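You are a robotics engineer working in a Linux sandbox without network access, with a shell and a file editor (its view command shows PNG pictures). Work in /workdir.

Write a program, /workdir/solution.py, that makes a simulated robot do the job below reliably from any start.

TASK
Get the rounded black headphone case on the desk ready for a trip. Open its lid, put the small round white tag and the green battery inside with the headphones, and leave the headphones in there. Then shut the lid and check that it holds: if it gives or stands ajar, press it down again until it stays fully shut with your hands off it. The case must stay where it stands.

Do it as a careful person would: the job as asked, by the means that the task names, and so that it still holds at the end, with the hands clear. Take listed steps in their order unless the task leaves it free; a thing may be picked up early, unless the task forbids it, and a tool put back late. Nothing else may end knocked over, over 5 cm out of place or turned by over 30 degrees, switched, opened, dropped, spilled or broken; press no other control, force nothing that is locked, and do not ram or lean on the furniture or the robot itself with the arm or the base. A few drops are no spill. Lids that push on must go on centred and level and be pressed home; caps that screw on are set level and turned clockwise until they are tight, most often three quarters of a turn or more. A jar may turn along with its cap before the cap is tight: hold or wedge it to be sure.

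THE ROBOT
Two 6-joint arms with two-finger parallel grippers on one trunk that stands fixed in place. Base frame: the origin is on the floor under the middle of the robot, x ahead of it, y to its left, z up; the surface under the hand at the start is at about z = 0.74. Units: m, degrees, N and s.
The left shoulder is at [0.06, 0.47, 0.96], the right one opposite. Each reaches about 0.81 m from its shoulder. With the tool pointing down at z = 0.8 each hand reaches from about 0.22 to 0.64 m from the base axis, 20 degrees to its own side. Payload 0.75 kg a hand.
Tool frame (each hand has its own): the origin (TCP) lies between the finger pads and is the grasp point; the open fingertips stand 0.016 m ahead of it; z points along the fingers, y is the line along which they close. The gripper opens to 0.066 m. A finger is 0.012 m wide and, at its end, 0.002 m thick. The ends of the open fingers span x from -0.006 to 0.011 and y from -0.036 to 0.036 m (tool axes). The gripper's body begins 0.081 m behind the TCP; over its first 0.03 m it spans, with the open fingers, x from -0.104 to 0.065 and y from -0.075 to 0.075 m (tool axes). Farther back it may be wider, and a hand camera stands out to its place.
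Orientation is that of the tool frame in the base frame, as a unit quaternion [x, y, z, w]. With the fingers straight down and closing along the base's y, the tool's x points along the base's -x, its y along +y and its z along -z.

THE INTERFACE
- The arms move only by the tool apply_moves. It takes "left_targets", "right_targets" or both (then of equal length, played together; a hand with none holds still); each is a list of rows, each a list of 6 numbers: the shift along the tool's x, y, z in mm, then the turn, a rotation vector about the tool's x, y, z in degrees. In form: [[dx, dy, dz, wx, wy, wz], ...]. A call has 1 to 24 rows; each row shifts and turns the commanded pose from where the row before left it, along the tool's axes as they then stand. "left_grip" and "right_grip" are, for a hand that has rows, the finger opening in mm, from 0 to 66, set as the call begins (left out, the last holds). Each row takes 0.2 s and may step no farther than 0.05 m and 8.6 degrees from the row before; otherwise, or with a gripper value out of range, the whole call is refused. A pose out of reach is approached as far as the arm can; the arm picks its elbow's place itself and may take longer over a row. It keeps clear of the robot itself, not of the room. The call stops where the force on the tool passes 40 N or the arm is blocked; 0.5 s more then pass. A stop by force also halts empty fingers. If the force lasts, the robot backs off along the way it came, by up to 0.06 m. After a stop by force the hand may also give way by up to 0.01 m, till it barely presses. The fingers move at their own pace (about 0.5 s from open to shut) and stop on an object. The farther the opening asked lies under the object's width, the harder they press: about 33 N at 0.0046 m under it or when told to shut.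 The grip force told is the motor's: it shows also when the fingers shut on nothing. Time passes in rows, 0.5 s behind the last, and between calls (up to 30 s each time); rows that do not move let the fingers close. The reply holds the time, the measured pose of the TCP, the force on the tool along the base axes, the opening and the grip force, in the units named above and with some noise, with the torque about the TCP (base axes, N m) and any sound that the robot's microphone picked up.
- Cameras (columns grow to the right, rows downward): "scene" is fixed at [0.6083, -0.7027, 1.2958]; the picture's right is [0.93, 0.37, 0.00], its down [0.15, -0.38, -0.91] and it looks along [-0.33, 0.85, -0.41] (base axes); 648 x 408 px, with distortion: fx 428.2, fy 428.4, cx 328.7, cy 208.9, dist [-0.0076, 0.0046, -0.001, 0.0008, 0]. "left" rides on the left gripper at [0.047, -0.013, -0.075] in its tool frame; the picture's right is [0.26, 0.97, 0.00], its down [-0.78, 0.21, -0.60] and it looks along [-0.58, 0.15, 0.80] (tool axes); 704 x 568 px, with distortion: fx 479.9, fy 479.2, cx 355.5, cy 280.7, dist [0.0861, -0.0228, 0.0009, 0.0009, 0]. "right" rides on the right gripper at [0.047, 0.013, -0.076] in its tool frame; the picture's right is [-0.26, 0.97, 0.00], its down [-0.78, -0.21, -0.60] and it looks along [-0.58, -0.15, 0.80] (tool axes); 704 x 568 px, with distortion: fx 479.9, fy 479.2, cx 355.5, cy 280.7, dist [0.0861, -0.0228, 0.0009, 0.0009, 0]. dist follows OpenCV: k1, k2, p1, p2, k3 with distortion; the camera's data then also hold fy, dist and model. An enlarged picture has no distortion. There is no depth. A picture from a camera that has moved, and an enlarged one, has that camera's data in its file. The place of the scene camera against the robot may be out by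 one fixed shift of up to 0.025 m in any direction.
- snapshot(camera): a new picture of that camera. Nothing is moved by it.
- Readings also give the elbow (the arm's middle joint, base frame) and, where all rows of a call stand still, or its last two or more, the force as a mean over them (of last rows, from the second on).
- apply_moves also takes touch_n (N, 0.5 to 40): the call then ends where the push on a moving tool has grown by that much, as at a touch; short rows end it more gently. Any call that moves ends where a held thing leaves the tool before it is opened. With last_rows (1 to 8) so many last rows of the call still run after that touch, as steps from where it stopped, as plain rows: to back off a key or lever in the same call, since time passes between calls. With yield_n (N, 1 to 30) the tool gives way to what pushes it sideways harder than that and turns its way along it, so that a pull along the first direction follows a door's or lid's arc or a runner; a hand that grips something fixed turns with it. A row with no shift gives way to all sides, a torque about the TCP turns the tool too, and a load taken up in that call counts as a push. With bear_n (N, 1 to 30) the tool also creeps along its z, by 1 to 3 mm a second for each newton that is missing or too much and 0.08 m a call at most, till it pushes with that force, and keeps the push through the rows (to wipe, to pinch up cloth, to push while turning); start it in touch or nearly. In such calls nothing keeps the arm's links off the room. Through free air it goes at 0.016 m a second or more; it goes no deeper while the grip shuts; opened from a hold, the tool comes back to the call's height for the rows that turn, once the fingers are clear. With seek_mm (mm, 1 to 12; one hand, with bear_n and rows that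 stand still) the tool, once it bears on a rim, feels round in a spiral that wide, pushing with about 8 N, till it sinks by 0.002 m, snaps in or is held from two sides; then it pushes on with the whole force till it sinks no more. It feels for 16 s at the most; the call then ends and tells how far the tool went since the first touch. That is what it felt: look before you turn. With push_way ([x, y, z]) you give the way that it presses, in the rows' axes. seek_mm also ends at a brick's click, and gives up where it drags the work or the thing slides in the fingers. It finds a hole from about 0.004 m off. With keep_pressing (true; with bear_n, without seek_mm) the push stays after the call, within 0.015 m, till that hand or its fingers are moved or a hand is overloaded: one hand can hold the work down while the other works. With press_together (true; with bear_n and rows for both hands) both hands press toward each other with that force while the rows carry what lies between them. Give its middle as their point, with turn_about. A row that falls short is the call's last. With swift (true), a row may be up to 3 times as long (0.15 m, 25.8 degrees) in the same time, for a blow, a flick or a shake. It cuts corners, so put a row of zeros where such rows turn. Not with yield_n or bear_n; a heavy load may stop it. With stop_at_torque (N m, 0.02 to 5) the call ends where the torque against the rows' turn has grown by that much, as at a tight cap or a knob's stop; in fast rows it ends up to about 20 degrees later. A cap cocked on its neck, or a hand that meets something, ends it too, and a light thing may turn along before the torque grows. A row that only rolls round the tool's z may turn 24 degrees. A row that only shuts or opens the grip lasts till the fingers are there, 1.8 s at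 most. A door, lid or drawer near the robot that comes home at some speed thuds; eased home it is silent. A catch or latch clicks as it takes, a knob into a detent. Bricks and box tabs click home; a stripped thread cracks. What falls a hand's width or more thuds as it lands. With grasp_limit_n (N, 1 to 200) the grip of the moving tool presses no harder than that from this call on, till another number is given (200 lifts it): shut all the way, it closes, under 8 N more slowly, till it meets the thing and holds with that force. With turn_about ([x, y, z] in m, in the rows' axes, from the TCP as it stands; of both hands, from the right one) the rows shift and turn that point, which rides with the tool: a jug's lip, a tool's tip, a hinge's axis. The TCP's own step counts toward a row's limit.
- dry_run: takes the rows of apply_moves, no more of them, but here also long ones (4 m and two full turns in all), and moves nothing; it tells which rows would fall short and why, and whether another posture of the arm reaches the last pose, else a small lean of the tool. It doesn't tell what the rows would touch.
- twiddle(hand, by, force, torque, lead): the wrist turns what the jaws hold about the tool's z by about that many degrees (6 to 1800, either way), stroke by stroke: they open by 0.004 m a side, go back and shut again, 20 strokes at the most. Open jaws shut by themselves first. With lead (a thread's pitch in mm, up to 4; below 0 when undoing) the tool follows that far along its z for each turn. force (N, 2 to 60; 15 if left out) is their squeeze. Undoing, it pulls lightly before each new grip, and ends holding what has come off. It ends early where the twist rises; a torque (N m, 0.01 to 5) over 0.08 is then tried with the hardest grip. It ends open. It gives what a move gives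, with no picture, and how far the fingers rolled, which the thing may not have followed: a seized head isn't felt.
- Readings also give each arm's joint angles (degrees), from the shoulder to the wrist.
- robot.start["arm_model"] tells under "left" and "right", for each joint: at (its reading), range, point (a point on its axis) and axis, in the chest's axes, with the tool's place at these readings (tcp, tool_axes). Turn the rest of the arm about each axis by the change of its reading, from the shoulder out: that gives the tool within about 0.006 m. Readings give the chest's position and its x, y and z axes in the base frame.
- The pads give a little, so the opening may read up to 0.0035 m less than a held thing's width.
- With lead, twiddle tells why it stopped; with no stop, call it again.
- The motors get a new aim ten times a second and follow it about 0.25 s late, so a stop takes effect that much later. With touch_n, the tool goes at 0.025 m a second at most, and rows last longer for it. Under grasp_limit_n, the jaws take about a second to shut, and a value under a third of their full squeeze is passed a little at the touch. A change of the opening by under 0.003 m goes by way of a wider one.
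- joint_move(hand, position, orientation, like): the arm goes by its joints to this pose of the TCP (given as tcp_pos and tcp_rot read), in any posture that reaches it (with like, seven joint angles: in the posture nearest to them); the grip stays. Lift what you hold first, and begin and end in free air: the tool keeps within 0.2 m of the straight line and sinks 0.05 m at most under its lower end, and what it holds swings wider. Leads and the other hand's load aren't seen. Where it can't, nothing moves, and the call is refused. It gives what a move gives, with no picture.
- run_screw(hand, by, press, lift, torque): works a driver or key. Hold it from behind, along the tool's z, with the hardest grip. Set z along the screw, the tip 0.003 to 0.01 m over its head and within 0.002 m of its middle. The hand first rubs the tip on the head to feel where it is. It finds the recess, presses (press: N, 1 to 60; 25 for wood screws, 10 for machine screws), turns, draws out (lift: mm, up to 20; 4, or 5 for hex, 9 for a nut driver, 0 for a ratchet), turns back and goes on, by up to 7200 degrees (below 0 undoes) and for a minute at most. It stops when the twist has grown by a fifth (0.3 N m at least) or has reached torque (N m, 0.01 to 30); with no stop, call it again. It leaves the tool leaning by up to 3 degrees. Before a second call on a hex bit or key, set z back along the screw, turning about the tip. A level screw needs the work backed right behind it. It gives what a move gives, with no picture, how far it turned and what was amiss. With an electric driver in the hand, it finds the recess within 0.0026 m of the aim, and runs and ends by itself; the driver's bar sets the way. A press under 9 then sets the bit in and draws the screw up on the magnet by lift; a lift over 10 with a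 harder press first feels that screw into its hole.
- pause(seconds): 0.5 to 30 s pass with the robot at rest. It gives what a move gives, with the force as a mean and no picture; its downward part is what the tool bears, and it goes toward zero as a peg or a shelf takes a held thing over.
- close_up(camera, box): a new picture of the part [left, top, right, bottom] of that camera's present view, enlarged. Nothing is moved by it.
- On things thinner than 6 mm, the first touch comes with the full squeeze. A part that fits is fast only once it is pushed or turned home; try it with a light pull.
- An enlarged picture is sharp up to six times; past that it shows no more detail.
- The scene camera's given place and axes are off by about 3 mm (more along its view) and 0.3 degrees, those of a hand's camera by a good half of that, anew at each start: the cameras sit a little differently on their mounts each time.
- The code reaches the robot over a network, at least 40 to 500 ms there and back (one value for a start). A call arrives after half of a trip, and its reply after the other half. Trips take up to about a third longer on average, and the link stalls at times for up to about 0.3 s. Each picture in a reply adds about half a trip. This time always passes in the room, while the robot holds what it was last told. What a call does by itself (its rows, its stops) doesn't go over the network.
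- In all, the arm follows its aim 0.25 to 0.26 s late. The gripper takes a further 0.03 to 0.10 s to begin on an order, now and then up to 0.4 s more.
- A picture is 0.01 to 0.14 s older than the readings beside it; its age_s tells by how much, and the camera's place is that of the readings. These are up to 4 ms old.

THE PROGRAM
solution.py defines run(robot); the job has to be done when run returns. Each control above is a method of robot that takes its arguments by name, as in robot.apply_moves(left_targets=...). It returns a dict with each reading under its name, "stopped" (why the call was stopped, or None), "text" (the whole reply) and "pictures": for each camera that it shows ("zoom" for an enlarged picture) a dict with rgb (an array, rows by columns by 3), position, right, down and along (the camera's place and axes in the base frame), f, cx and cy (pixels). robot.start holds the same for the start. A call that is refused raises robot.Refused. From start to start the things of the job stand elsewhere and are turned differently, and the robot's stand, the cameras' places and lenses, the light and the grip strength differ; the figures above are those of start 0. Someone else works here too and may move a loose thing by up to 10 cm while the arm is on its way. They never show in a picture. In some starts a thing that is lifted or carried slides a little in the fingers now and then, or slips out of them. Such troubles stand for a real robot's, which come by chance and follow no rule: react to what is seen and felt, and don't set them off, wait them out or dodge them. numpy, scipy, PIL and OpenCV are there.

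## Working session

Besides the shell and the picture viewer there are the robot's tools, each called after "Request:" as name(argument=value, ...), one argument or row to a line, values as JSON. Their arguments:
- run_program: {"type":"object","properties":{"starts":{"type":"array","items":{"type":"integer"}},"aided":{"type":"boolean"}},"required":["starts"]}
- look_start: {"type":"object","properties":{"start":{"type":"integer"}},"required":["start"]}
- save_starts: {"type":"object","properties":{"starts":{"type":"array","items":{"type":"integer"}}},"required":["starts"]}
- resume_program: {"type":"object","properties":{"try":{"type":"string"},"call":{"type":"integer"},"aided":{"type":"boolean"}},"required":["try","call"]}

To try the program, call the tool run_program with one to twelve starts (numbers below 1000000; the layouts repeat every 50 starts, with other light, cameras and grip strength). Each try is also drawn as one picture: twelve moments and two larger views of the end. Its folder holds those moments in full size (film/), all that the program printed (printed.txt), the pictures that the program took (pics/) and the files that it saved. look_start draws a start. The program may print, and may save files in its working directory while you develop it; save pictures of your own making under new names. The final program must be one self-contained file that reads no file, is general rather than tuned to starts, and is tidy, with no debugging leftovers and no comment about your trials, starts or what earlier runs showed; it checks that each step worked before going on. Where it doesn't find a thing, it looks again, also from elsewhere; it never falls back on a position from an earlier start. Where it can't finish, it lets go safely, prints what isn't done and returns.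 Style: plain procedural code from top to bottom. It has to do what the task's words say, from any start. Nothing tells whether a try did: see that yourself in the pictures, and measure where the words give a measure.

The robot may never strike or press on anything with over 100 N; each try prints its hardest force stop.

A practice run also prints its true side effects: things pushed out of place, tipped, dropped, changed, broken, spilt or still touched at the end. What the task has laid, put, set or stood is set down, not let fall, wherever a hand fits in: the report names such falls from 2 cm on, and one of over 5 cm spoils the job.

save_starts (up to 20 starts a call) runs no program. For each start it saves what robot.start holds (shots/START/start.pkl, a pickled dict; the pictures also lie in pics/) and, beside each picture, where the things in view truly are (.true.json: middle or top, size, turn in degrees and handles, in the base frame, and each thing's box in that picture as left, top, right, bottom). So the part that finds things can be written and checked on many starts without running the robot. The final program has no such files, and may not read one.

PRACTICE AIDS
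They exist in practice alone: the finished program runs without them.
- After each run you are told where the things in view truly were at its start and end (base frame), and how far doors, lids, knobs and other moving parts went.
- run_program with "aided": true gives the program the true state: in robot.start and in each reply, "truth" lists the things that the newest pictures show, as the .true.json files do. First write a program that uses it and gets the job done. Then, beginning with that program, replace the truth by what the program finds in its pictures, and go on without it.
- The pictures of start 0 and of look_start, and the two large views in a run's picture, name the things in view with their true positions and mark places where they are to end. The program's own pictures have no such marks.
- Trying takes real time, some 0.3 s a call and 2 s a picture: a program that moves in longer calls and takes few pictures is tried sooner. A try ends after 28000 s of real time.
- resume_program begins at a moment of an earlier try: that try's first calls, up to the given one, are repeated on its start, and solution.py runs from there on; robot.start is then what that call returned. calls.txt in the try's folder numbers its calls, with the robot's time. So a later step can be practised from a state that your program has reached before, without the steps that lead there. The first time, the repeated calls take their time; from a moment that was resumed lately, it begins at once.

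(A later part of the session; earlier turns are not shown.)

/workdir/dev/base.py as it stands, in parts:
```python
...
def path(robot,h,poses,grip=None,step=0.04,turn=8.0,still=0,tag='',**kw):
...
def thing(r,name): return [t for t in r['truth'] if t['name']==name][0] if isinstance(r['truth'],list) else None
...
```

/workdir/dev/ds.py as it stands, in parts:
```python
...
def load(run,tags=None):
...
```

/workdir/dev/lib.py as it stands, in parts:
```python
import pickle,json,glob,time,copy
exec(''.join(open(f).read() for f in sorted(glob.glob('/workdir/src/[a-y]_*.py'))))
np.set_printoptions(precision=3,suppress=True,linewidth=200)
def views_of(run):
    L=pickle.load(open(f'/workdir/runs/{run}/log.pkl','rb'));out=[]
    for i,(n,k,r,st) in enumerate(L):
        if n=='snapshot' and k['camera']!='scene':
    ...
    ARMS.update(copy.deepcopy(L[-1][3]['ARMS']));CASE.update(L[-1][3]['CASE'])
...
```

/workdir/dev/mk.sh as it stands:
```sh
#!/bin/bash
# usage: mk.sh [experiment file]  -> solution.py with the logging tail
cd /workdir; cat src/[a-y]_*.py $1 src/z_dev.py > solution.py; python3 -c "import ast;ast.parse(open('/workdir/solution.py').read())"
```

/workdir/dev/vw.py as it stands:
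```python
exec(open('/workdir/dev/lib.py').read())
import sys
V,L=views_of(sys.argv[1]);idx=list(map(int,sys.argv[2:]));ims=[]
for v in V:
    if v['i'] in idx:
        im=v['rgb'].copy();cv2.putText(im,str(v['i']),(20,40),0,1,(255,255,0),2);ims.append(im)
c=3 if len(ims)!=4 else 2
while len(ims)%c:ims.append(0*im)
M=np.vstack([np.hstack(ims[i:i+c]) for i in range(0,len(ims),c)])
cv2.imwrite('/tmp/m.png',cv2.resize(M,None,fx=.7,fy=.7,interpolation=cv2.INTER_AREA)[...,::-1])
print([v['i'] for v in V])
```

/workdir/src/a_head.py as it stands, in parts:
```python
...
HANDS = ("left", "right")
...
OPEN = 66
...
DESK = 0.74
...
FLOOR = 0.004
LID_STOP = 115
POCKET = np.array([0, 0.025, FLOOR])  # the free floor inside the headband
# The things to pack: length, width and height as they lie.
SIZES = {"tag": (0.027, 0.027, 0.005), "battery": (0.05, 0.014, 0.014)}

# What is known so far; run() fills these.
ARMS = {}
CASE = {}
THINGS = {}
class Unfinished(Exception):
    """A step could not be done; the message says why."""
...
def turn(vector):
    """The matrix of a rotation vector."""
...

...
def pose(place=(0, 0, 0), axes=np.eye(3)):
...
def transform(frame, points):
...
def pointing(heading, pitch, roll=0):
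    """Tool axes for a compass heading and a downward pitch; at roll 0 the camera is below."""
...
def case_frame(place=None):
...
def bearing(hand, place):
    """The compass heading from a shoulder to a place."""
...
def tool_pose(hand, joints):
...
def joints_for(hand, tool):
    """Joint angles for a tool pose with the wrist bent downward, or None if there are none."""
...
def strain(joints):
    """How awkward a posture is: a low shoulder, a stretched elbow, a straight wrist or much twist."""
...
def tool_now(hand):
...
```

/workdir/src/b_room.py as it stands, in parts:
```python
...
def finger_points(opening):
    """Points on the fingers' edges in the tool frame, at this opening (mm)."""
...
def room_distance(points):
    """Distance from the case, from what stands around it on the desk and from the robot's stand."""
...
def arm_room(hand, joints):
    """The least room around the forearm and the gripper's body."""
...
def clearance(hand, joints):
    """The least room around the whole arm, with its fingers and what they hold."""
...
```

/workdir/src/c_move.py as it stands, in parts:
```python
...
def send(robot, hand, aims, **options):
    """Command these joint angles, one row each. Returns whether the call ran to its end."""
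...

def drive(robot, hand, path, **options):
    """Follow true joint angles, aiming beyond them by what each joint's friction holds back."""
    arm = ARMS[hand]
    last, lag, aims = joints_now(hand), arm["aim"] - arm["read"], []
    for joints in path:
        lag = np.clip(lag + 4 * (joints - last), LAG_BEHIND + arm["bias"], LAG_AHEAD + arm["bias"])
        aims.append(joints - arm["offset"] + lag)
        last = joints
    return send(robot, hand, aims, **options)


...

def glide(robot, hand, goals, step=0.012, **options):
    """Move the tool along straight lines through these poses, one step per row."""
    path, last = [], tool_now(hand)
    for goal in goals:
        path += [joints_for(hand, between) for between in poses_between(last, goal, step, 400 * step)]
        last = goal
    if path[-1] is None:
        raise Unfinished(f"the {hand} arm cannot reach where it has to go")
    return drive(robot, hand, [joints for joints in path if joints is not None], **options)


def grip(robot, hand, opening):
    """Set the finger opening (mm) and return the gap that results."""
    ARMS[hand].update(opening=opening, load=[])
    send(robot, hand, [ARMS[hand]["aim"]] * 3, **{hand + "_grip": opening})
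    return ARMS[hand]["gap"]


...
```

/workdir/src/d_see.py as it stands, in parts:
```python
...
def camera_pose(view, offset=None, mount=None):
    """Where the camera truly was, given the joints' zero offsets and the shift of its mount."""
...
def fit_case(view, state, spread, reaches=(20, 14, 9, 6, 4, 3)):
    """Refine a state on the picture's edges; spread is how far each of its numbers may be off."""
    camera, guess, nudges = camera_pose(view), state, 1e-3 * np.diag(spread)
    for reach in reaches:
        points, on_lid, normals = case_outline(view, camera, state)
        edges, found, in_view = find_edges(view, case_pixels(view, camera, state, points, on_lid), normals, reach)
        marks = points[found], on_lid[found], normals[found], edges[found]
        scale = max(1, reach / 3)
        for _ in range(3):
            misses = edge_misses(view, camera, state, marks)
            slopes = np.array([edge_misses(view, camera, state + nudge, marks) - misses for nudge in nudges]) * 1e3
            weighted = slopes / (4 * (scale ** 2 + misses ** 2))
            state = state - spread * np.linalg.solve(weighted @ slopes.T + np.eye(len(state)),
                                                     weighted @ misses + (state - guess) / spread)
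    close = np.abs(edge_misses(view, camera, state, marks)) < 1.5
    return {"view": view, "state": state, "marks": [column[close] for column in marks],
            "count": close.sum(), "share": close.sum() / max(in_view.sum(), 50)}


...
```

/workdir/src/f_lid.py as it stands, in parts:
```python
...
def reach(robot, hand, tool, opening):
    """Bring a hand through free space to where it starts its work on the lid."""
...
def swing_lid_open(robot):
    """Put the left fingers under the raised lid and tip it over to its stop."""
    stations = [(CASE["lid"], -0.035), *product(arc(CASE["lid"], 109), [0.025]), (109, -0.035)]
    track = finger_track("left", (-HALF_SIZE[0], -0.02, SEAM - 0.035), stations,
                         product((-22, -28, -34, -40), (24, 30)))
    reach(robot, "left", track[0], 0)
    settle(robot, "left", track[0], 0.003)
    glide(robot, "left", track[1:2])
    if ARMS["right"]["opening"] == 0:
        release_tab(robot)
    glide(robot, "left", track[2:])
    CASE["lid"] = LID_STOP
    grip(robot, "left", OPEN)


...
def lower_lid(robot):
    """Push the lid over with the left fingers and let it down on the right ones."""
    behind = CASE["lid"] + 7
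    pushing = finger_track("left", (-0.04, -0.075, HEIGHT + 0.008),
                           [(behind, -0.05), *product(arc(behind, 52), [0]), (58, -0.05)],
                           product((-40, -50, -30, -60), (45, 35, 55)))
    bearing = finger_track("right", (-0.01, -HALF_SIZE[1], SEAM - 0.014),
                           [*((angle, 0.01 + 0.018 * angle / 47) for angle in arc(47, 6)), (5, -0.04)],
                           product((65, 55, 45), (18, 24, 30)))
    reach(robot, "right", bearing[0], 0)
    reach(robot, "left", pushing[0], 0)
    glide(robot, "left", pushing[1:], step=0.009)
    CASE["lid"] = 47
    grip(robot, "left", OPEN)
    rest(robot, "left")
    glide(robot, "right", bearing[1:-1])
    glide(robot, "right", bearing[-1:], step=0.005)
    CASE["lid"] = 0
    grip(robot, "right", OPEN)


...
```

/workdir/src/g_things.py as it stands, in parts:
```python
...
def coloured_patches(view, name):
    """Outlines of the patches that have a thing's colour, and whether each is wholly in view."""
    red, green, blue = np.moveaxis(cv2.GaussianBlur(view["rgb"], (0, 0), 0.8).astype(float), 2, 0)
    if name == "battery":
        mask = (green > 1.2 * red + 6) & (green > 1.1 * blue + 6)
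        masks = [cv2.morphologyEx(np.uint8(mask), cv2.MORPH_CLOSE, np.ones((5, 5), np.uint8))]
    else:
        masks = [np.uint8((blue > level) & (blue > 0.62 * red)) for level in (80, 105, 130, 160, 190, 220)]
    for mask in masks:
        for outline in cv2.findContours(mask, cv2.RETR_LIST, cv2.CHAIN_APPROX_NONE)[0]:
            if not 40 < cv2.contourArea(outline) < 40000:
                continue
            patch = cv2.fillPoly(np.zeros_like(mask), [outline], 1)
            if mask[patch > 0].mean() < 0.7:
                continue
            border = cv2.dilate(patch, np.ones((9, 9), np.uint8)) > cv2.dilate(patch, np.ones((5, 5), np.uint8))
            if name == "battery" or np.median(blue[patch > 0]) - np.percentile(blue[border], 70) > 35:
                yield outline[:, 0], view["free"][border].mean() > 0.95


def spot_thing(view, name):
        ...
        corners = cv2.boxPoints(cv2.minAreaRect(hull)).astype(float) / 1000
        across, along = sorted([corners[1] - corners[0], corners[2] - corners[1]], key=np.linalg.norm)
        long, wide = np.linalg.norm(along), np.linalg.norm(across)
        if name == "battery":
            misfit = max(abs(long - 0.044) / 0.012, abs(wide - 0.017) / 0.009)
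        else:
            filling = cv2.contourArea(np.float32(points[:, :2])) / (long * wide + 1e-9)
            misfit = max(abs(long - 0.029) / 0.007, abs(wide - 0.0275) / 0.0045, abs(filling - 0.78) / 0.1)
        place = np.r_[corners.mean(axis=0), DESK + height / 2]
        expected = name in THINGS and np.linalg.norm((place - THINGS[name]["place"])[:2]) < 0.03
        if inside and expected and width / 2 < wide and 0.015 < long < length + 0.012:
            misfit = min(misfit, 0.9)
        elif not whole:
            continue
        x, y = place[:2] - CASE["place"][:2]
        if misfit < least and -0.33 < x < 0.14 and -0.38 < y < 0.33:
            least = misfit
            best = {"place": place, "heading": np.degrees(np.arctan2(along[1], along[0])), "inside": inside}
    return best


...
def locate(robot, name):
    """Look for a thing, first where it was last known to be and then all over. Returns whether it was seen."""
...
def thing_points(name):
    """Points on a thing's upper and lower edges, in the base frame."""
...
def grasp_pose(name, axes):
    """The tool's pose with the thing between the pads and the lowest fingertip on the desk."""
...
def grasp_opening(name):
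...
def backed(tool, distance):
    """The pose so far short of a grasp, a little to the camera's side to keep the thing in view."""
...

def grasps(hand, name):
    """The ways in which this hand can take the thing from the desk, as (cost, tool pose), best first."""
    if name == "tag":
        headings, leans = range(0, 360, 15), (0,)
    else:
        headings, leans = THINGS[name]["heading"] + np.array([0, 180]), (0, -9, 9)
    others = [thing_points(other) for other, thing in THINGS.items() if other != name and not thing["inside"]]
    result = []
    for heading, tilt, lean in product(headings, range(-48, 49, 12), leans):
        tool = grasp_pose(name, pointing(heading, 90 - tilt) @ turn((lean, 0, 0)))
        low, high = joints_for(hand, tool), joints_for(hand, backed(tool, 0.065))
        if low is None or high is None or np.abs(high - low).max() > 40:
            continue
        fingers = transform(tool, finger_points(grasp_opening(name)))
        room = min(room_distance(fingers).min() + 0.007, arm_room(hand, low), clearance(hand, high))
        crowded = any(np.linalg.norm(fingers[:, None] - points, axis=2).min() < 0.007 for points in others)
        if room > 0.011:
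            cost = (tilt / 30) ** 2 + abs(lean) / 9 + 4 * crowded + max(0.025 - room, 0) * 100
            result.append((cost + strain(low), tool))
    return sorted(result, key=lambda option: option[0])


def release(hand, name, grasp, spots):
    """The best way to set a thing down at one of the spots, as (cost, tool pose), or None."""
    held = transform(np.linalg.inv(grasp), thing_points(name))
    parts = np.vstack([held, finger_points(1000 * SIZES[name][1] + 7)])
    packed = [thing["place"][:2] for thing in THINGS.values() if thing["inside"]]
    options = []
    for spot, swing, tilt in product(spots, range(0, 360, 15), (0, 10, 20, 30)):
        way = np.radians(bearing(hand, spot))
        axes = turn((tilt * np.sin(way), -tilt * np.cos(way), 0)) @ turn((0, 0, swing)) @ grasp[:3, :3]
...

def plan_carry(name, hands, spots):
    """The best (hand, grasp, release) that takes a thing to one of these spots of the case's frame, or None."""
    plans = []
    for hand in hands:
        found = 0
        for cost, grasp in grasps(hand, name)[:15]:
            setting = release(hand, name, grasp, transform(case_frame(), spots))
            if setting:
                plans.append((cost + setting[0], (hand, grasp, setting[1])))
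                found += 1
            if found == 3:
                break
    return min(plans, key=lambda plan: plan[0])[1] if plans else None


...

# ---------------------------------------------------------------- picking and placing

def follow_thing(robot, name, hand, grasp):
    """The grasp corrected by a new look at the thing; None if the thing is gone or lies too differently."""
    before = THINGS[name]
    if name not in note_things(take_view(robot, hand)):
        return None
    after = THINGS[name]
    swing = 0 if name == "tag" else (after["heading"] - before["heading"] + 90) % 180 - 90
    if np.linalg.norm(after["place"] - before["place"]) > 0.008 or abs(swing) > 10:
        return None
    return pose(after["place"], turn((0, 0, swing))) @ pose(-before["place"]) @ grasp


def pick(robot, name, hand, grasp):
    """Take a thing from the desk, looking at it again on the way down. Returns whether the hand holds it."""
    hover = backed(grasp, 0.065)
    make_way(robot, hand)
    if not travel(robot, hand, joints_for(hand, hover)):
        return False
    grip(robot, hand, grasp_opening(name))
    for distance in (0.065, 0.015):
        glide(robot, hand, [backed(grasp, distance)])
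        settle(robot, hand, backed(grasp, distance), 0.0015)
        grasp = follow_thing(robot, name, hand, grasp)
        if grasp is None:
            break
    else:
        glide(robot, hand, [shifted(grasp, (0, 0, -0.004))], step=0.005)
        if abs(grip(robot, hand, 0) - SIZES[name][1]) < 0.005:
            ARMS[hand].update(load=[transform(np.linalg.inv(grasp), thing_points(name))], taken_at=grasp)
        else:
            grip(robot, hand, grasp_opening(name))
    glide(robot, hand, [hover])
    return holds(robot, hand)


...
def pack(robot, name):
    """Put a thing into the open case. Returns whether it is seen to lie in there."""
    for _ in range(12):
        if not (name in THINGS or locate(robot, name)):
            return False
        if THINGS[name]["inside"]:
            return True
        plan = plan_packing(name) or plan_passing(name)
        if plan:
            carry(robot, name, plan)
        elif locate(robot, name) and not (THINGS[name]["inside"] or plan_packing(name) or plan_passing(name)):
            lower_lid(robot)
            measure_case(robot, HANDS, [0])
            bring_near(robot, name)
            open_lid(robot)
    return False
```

```bash
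cd /workdir/dev; cat > t11.py <<'E'
exec(open('lib.py').read())
import sys
for run in sys.argv[1:]:
    L=pickle.load(open(f'/workdir/runs/{run}/log.pkl','rb'))
    for i,(n,k,r,st) in enumerate(L):
        if n=='apply_moves' and 'pick' in st['stack'] and (k.get('left_grip')==0 or k.get('right_grip')==0):
            h='left' if 'left_grip' in k else 'right';A=st['ARMS'][h];o=[]
            for j in (i-3,i-1,i):
                o.append(np.round(L[j][2][h+'_force']).astype(int))
            lag=A['aim']-A['read'];d=(tool_pose(h,A['aim'])-tool_pose(h,A['read']))[:3,3]*1e3
            T=tool_pose(h,A['read']+A['offset'])
            print(run[4:],i,h[0],*o,'lag',lag.round(1)[:3],d.round(1),'bias',A['bias'].round(1)[:3],'z',round((transform(T,finger_points(30))[:,2].min()-DESK)*1e3,1),'q',A['read'][1:3].round())
E
python3 t11.py 017_start0 018_start{1,3,4,8,14}; python3 vw.py 018_start17 43 51 77 >/dev/null
```

```text
start0 96 r [ 4 12 -9] [ 2  1 13] [ -9 -24  12] lag [0.4 1.1 0.5] [ -5.9  -2.2 -13.4] bias [ 0.2  0.5 -0.3] z 1.0 q [60. 50.]
start0 130 r [1 2 4] [ -7 -12   6] [-2  0  5] lag [-0.1  0.6 -0.1] [ 2.1  0.7 -4.2] bias [ 0.1  0.  -0.3] z 2.5 q [43. 85.]
start0 159 r [ 7 14 -8] [-10 -17  15] [ -6 -12  12] lag [-0.1 -0.  -0.1] [2.2 1.7 1.1] bias [ 0.1 -0.5 -0.4] z 1.9 q [42. 87.]
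start1 66 l [-7  6  5] [-17  18  11] [-11  12   9] lag [ 0.2  1.2 -0.9] [ 1.  -1.7 -6.4] bias [ 0.1  0.3 -0.1] z 0.7 q [41. 89.]
start1 128 r [ 7 11 -5] [-18 -25  14] [ -6 -10  13] lag [-0.   0.9 -0.3] [ 1.2  2.1 -7.4] bias [ 0.2  0.4 -0.1] z -0.0 q [49. 72.]
start1 156 r [-4 -4 -7] [ -8 -12  10] [ -8 -11  12] lag [ 0.4  1.2 -0.7] [ 0.4  3.1 -6.1] bias [ 0.1  0.2 -0. ] z 0.4 q [ 32. 107.]
start3 42 l [ 4 -3  5] [ 3 -5 15] [-5  0 16] lag [-0.4  1.2  0.4] [ -1.    6.9 -10.7] bias [-0.1  0.3 -0.1] z 0.4 q [41. 90.]
start3 108 l [-11  19   5] [-14  24  11] [-13  21   9] lag [-0.3  1.1 -0.5] [ 1.4  0.6 -8.1] bias [-0.1  0.3  0. ] z 1.2 q [55. 61.]
start3 144 l [ 13 -27  -6] [-6 12 10] [-1  5 11] lag [0.2 0.8 0.5] [ -3.5   2.  -10.3] bias [-0.  -0.   0.2] z 0.7 q [64. 42.]
start4 48 r [-6 -3 -6] [ 0  0 16] [-7 -5 12] lag [-0.2  1.2  0.6] [ -2.2  -5.1 -13.1] bias [ 0.2  0.3 -0.1] z 2.1 q [47. 76.]
start4 69 r [-15  -9   3] [-15  -9  10] [-16 -10  10] lag [-0.2  1.4 -0.8] [ 2.2 -1.5 -9.3] bias [ 0.1  0.4 -0.2] z 2.4 q [47. 77.]
start4 129 l [-1 -1 -2] [-18  16  12] [-6  6  9] lag [ 0.   0.5 -0. ] [ 2.9 -0.8 -3.4] bias [0.3 0.  0. ] z -0.6 q [41. 89.]
start4 164 l [-15  19   4] [-13  17   6] [-8 12  4] lag [ 0.3 -0.2  0.2] [-1.5 -3.3  1.1] bias [ 0.2 -0.6  0.5] z -2.0 q [61. 52.]
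start8 82 r [ 8 14 -2] [-15 -28  13] [-3 -9  9] lag [-0.   1.1 -0.8] [ 0.3  2.6 -7. ] bias [ 0.1  0.3 -0.1] z 0.3 q [56. 58.]
start8 112 r [  4   6 -10] [-15 -16  12] [ -9 -12   9] lag [-0.2  0.9 -0.4] [ 2.3  1.7 -5. ] bias [ 0.   0.  -0.1] z 1.0 q [ 34. 104.]
start14 53 l [ 8 -6 -8] [-16  14  14] [-7  9 10] lag [ 0.1  1.1 -0.4] [ 0.6 -1.6 -7.5] bias [-0.   0.3  0.1] z 0.5 q [38. 96.]
start14 121 l [-9 17  5] [-13  23  10] [-4  8  7] lag [-0.   0.9 -0.3] [-1.4 -0.6 -7.3] bias [0.1 0.4 0.1] z -0.6 q [54. 63.]
start14 149 l [-2  6  4] [-8 13  8] [-4  7  6] lag [ 0.   0.8 -0.5] [ 0.  -2.6 -4.7] bias [ 0.2 -0.   0.2] z -0.3 q [38. 96.]
```

View /tmp/m.png

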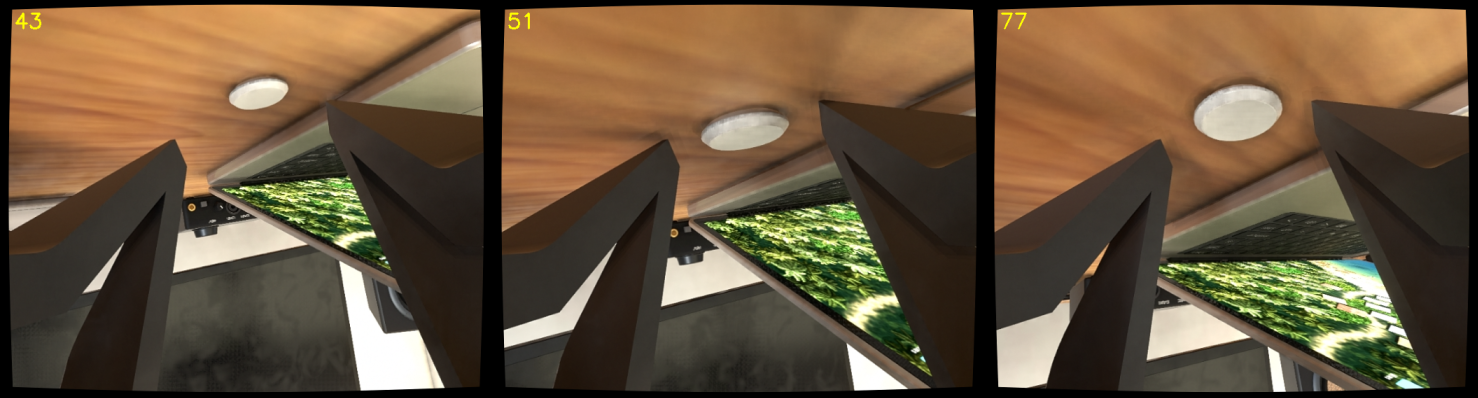

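```bash
cd /workdir; python3 - <<'E'
p='src/g_things.py';s=open(p).read()
old=s[s.index('        if name == "battery":\n            misfit'):s.index('        expected = ')]
new='''        place = np.r_[corners.mean(axis=0), DESK + height / 2]
        ray = place - camera_pose(view)[:3, 3]
        smear = height / 2 * np.linalg.norm(ray[:2]) / abs(ray[2])  # a slanting view stretches the outline
        if name == "battery":
            misfit = max(abs(long - 0.044 - smear) / (0.01 + smear), abs(wide - 0.015 - smear) / (0.006 + smear))
        else:
            filling = cv2.contourArea(np.float32(points[:, :2])) / (long * wide + 1e-9)
            misfit = max(abs(long - 0.027 - smear) / (0.005 + smear), abs(wide - 0.027) / 0.005,
                         abs(filling - 0.78) / 0.1)
'''
s=s.replace(old,new)
old=s[s.index('def plan_carry'):s.index('# ---------------------------------------------------------------- picking and placing')]
new='''def plan_carry(name, spots, limit):
    """The best (hand, grasp, release) within a cost limit that takes a thing to one of these spots, or None."""
    best = None
    for hand in HANDS:
        for cost, grasp in grasps(hand, name)[:12]:
            setting = release(hand, name, grasp, spots) if cost + 0.5 < limit else None
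            if setting and cost + setting[0] < limit:
                limit, best = cost + setting[0], (hand, grasp, setting[1])
    return best


def plan_packing(name, limit):
    shifts = [(0, 0), (0.01, 0.012), (0.016, 0), (0, 0.016), (0.013, -0.012), (0.02, 0.016)]
    return plan_carry(name, transform(case_frame(), [POCKET + (x, y, 0) for x, y in shifts]), limit)


def plan_passing(name):
    """A carry to a free spot in front of the case, near the middle where both hands reach."""
    spots = [np.array([CASE["place"][0] - 0.185, y, DESK]) for y in (0, -0.04, 0.04, -0.08, 0.08, -0.12)]
    spots = [spot for spot in spots if all(np.linalg.norm(thing["place"] - spot) > 0.065 for thing in THINGS.values())]
    return plan_carry(name, spots[:2], np.inf)


def packable(name):
    """Whether a hand could easily take the thing straight into the case once the lid is open."""
    lid, CASE["lid"] = CASE["lid"], LID_STOP
    plan = plan_packing(name, EASY)
    CASE["lid"] = lid
    return plan is not None


'''
s=s.replace(old,new)
s=s.replace('''        plan = plan_packing(name) or plan_passing(name)
''','''        limit = EASY + 1 + attempt
        plan = plan_packing(name, limit) or plan_passing(name)
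''').replace("or plan_packing(name) or","or plan_packing(name, limit) or").replace("    for _ in range(12):\n        if not (name in THINGS","    for attempt in range(12):\n        if not (name in THINGS")
s=s.replace('''    return pose(after["place"], turn((0, 0, swing))) @ pose(-before["place"]) @ grasp
''','''    grasp = pose(after["place"], turn((0, 0, swing))) @ pose(-before["place"]) @ grasp
    return None if joints_for(hand, grasp) is None else grasp
''')
s=s.replace('''step=0.005)
        if abs(grip''','''step=0.005)
        ease_off(robot, hand)
        if abs(grip''')
open(p,'w').write(s)
p='src/a_head.py';s=open(p).read()
s=s.replace('''"battery": (0.05, 0.014, 0.014)}
''','''"battery": (0.05, 0.014, 0.014)}
EASY = 5  # the highest cost of a carry that still counts as easy
''');open(p,'w').write(s)
p='src/c_move.py';s=open(p).read()
s=s.replace('''    if path[-1] is None:
        raise Unfinished(f"the {hand} arm cannot reach where it has to go")
    return drive(robot, hand, [joints for joints in path if joints is not None], **options)
''','''    path = [joints for joints in path if joints is not None]
    return bool(path) and drive(robot, hand, path)


def withdraw(robot, hand, distance):
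    """Draw the fingers back along their length."""
    glide(robot, hand, [tool_now(hand) @ pose((0, 0, -distance))], step=0.008)


def ease_off(robot, hand):
    """Take half of the push off a tool that bears on something."""
    send(robot, hand, [(ARMS[hand]["aim"] + ARMS[hand]["read"]) / 2])
''').replace('''def glide(robot, hand, goals, step=0.012, **options):
    """Move the tool along straight lines through these poses, one step per row."""''','''def glide(robot, hand, goals, step=0.012):
    """Move the tool along straight lines through these poses, as far as they are in reach, one step per row."""''')
s=s.replace("def drive(robot, hand, path, **options):","def drive(robot, hand, path):").replace("return send(robot, hand, aims, **options)","return send(robot, hand, aims)")
s=s.replace('''    send(robot, hand, [ARMS[hand]["aim"]] * 3, **{hand + "_grip": opening})
''','''    for _ in range(3):
        if send(robot, hand, [ARMS[hand]["aim"]] * 3, **{hand + "_grip": opening}):
            break
''')
open(p,'w').write(s)
p='src/f_lid.py';s=open(p).read()
s=s.replace('''    glide(robot, "left", track[2:])
''','''    glide(robot, "left", track[2:-1])
    withdraw(robot, "left", 0.06)
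''').replace('''    glide(robot, "left", pushing[1:], step=0.009)
''','''    glide(robot, "left", pushing[1:-1], step=0.009)
    withdraw(robot, "left", 0.05)
''').replace("(58, -0.05)","(52, -0.05)").replace('''    glide(robot, "right", bearing[-1:], step=0.005)
''','''    withdraw(robot, "right", 0.05)
''').replace("(5, -0.04)","(6, -0.04)")
open(p,'w').write(s)
E
dev/mk.sh; cd dev; cat > t5.py <<'E'
exec(open('lib.py').read())
import sys
rows=pickle.load(open('layouts.pkl','rb'))
for hand in HANDS: ARMS[hand]={"opening":OPEN,"load":[]}
def desc(n,p,spots=None):
    if p is None:return 'None'
    h,g,r=p;t=lambda T:round(np.degrees(np.arccos(-T[2,2])))
    c=[c for c,T in grasps(h,n) if np.allclose(T,g)][0]
    held=transform(np.linalg.inv(g),thing_points(n));m=transform(r,held).mean(axis=0)
    m[2]=DESK+(FLOOR if abs(m[0]-CASE['place'][0])<.1 else 0)
    return f'{h[0]} {t(g)}>{t(r)} {c:.1f}+{release(h,n,g,[m])[0]:.1f}'
for s,c,t,b,yaw in rows[int(sys.argv[1])::2]:
    CASE.update(place=np.r_[c,0],lid=0);THINGS.clear()
    THINGS.update(tag=dict(place=np.r_[t,.7425],heading=0,inside=False),battery=dict(place=np.r_[b,.747],heading=yaw+90,inside=False))
    t0=time.time();o=[]
    for n in SIZES:
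        for k in range(2):
            if packable(n):break
            p=plan_passing(n);o.append('PASS '+n+' '+desc(n,p))
            if p:
                M=p[2]@np.linalg.inv(p[1]);T=THINGS[n];d=M[:3,:3]@turn((0,0,T['heading']))[:,0]
                T.update(place=np.r_[transform(M,T['place'])[:2],T['place'][2]],heading=np.degrees(np.arctan2(d[1],d[0])))
    CASE['lid']=115
    for n in SIZES:
        p=plan_packing(n,99);o.append(desc(n,p))
        THINGS[n].update(inside=True,place=np.r_[c+[.01,.03],.745])
    print(s,*o,round(time.time()-t0),sep=' | ',flush=True)
E
python3 t5.py 0 > /tmp/a & python3 t5.py 1 > /tmp/b; wait; sort -n /tmp/a /tmp/b
```

```text
Still running in the background as job /tmp/bash_jobs.1000/169eb4c737f2 (pid 3396).
```

```bash
sort -n /tmp/a /tmp/b; top -bn1 | head -12
```

```text
0 | r 24>33 1.1+2.3 | r 12>22 0.3+2.0 | 45
1 | PASS tag l 12>12 0.7+0.5 | r 12>30 0.2+2.8 | r 12>22 0.6+1.9 | 41
2 | PASS tag l 24>24 0.9+0.5 | r 24>33 0.7+4.2 | r 12>31 0.2+3.4 | 44
3 | PASS tag l 12>12 1.1+0.1 | l 12>12 0.2+1.8 | l 12>12 1.6+1.3 | 49
4 | PASS battery r 0>0 0.4+0.1 | l 12>29 0.4+4.4 | l 26>26 2.1+1.5 | 48
5 | PASS tag l 12>12 0.7+0.6 | r 12>30 0.2+2.8 | r 12>22 0.5+1.9 | 82
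6 | r 24>33 0.7+4.2 | r 12>30 0.3+3.4 | 34
7 | r 12>22 0.2+1.7 | r 12>12 0.5+1.2 | 37
8 | r 24>24 0.7+2.4 | r 12>22 0.5+2.0 | 31
9 | r 12>22 0.2+1.7 | r 12>12 0.4+1.2 | 25
10 | r 24>33 0.7+2.3 | r 24>24 1.2+1.4 | 38
11 | l 12>12 0.3+1.8 | r 12>30 0.6+3.7 | 29
12 | r 0>30 0.4+4.6 | r 12>31 0.6+3.4 | 21
13 | r 12>22 0.2+1.7 | r 12>12 1.3+1.2 | 22
14 | PASS tag l 12>12 0.9+0.1 | l 12>12 0.2+1.8 | l 12>12 0.5+1.4 | 30
15 | PASS tag l 12>12 0.6+0.1 | l 12>12 0.2+1.8 | l 12>12 0.5+1.3 | 35
16 | r 12>30 0.3+2.8 | r 12>22 0.4+2.0 | 63
17 | PASS tag l 24>24 1.0+0.5 | r 24>24 0.7+2.4 | r 12>22 0.4+2.0 | 44
18 | PASS tag l 12>12 1.1+0.5 | l 12>12 0.2+1.8 | r 12>30 0.5+3.9 | 50
19 | PASS tag l 12>12 1.3+0.3 | r 0>30 0.0+4.6 | r 12>30 0.8+3.4 | 44
20 | r 12>22 0.2+1.7 | r 12>12 0.4+1.2 | 45
21 | PASS tag l 12>12 0.4+0.1 | r 12>30 0.2+2.8 | r 24>24 1.2+1.3 | 55
22 | r 12>30 0.2+2.8 | r 12>22 0.7+1.9 | 35
23 | r 12>30 0.2+2.8 | r 12>22 0.5+1.9 | 34
24 | r 24>33 1.5+2.3 | r 12>22 0.3+2.0 | 37
25 | r 24>24 0.7+2.4 | r 12>22 0.5+2.0 | 23
26 | PASS tag l 24>24 0.8+0.7 | r 12>30 0.2+2.8 | r 12>22 0.6+2.1 | 35
27 | r 24>24 2.8+1.3 | r 24>24 1.3+0.8 | 17
28 | PASS tag l 12>12 0.4+0.1 | r 12>30 0.2+2.8 | r 12>22 0.6+2.0 | 47
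29 | l 12>29 0.4+4.4 | l 0>20 0.2+3.3 | 22
top - 21:18:00 up  2:16,  0 users,  load average: 1.58, 1.73, 1.14
Tasks: 73 total, 1 running, 72 sleep, 0 d-sleep, 0 stopped, 0 zombie
%Cpu(s):  0.0 us,  2.4 sy,  0.0 ni, 97.6 id,  0.0 wa,  0.0 hi,  0.0 si,  0.0 st 
MiB Mem :   3987.3 total,   3361.1 free,    355.4 used,    492.9 buff/cache     
MiB Swap:      0.0 total,      0.0 free,      0.0 used.   3631.9 avail Mem 

  PID USER      PR  NI    VIRT    RES    SHR S  %CPU  %MEM     TIME+ COMMAND
    1 root      10 -10   67700  12952   9636 S   0.0   0.3   0:36.85 process_a+
    2 root      20   0       0      0      0 S   0.0   0.0   0:00.00 kthreadd
    3 root      20   0       0      0      0 S   0.0   0.0   0:00.00 pool_work+
    4 root       0 -20       0      0      0 I   0.0   0.0   0:00.00 kworker/R+
    5 root       0 -20       0      0      0 I   0.0   0.0   0:00.00 kworker/R+
```

```bash
cd /workdir; python3 - <<'E'
p='src/g_things.py';s=open(p).read()
old=s[s.index('def grasps('):s.index('def release(')]
new='''def grasp_cost(hand, name, tool):
    """How awkward and how cramped a grasp is; infinite where the hand does not get there."""
    low, high = joints_for(hand, tool), joints_for(hand, backed(tool, 0.065))
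    if low is None or high is None or np.abs(high - low).max() > 40:
        return np.inf
    fingers = transform(tool, finger_points(grasp_opening(name)))
    room = min(room_distance(fingers).min() + 0.007, arm_room(hand, low), clearance(hand, high))
    crowded = any(np.linalg.norm(fingers[:, None] - thing_points(other), axis=2).min() < 0.007
                  for other, thing in THINGS.items() if other != name and not thing["inside"])
    return strain(low) + 4 * crowded + 100 * max(0.025 - room, 0) if room > 0.011 else np.inf


def grasps(hand, name):
    """For each slant of the fingers, the best way to take the thing from the desk, as (cost, tool pose)."""
    if name == "tag":
        headings, leans = range(0, 360, 15), (0,)
    else:
        headings, leans = THINGS[name]["heading"] + np.array([0, 180]), (0, -9, 9)
    result = []
    for tilt, lean in product(range(-48, 49, 12), leans):
        tools = [grasp_pose(name, pointing(heading, 90 - tilt) @ turn((lean, 0, 0))) for heading in headings]
        costs = [grasp_cost(hand, name, tool) + (tilt / 36) ** 2 + abs(lean) / 9 for tool in tools]
        result.append((min(costs), tools[np.argmin(costs)]))
    return sorted(result, key=lambda option: option[0])


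'''
s=s.replace(old,new).replace("grasps(hand, name)[:12]","grasps(hand, name)")
open(p,'w').write(s)
E
dev/mk.sh; cd dev; export OMP_NUM_THREADS=1 OPENBLAS_NUM_THREADS=1; timeout 560 python3 t5.py 0 > /tmp/a & timeout 560 python3 t5.py 1 > /tmp/b; wait; sort -n /tmp/a /tmp/b
```

```text
0 | r 24>33 0.9+2.3 | r 12>22 0.3+2.0 | 43
1 | PASS tag l 12>12 0.7+0.5 | r 12>30 0.1+2.8 | r 12>22 0.5+1.9 | 44
2 | r 24>33 0.6+4.3 | r 12>31 0.2+3.4 | 31
3 | PASS tag l 12>12 1.1+0.1 | l 12>12 0.1+1.8 | l 26>26 1.9+0.9 | 37
4 | PASS battery r 0>0 0.4+0.1 | l 12>29 0.3+4.4 | l 26>26 1.9+1.5 | 41
5 | PASS tag l 12>12 0.6+0.6 | r 12>30 0.1+2.8 | r 12>22 0.5+1.9 | 56
6 | r 24>33 0.5+4.2 | r 12>30 0.2+3.4 | 27
7 | r 12>22 0.1+1.7 | r 12>12 0.4+1.2 | 15
8 | r 24>24 0.5+2.4 | r 12>22 0.5+2.0 | 14
9 | r 12>22 0.1+1.7 | r 12>12 0.4+1.2 | 16
10 | r 24>33 0.5+2.3 | r 24>24 1.0+1.4 | 22
11 | l 12>12 0.3+1.8 | r 12>30 0.5+3.7 | 24
12 | r 24>33 0.6+4.2 | r 12>31 0.5+3.4 | 32
13 | r 12>22 0.1+1.7 | r 12>12 1.2+1.2 | 16
14 | PASS tag l 12>12 0.8+0.1 | l 12>12 0.1+1.8 | l 12>12 0.5+1.4 | 26
15 | PASS tag l 12>12 0.5+0.1 | l 12>12 0.1+1.8 | l 12>12 0.5+1.3 | 24
16 | r 12>30 0.3+2.8 | r 12>22 0.3+2.0 | 30
17 | PASS tag l 24>24 0.8+0.5 | r 24>24 0.5+2.4 | r 12>22 0.3+2.0 | 25
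18 | PASS tag l 12>12 1.0+0.5 | l 12>12 0.1+1.8 | r 12>30 0.4+3.9 | 25
19 | PASS tag l 12>12 1.3+0.3 | r 0>30 0.0+4.6 | r 12>30 0.8+3.4 | 24
20 | r 12>22 0.2+1.7 | r 12>12 0.4+1.2 | 21
21 | PASS tag l 12>12 0.4+0.1 | r 24>33 0.5+2.3 | r 24>24 1.0+1.3 | 34
22 | r 12>30 0.1+2.8 | r 12>22 0.6+1.9 | 30
23 | r 12>30 0.1+2.8 | r 12>22 0.4+1.9 | 24
24 | r 24>33 1.3+2.3 | r 12>22 0.3+2.0 | 22
25 | r 24>24 0.5+2.4 | r 12>22 0.4+2.0 | 14
26 | PASS tag l 24>24 0.6+0.7 | r 12>30 0.1+2.8 | r 12>22 0.6+2.1 | 22
27 | r 24>24 2.6+1.3 | r 24>24 1.1+0.8 | 9
28 | PASS tag l 12>12 0.3+0.1 | r 12>30 0.1+2.8 | r 12>22 0.5+2.0 | 25
29 | l 12>29 0.4+4.4 | l 26>26 1.9+1.3 | 17
```

```bash
cd /workdir; sed -i 's/^EASY = 5 /EASY = 5.5 /' src/a_head.py; grep -n EASY src/*.py; dev/mk.sh; cat > dev/tr.sh <<'E'
#!/bin/bash
cd /workdir/runs; n=$1; shift
for d in ${n}_start*; do echo "== $d $(grep solve_cal $d/trace.txt | tail -1 | sed 's/.*\[//')"; grep -v "solve_cal\|look_at_case\|locate.*True_\|pick True\|heard: click" $d/trace.txt | sed 's/array//g;s/np\.//g;s/  */ /g;s/follow_thing/f/;s/plan_carry/P/;s/battery/bat/;s/ tip z / z/;s/grip 0.0/g/;s/^#[0-9]* f/f/;s/^#[0-9]* g/g/;s/[()]//g;s/ tilt//;s/; the commanded.*//' | tr '\n' ';'; echo; done
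E
chmod +x dev/tr.sh
```

```text
src/a_head.py:45:EASY = 5.5  # the highest cost of a carry that still counts as easy
src/g_things.py:191:    plan = plan_packing(name, EASY)
src/g_things.py:287:        limit = EASY + 1 + attempt
```

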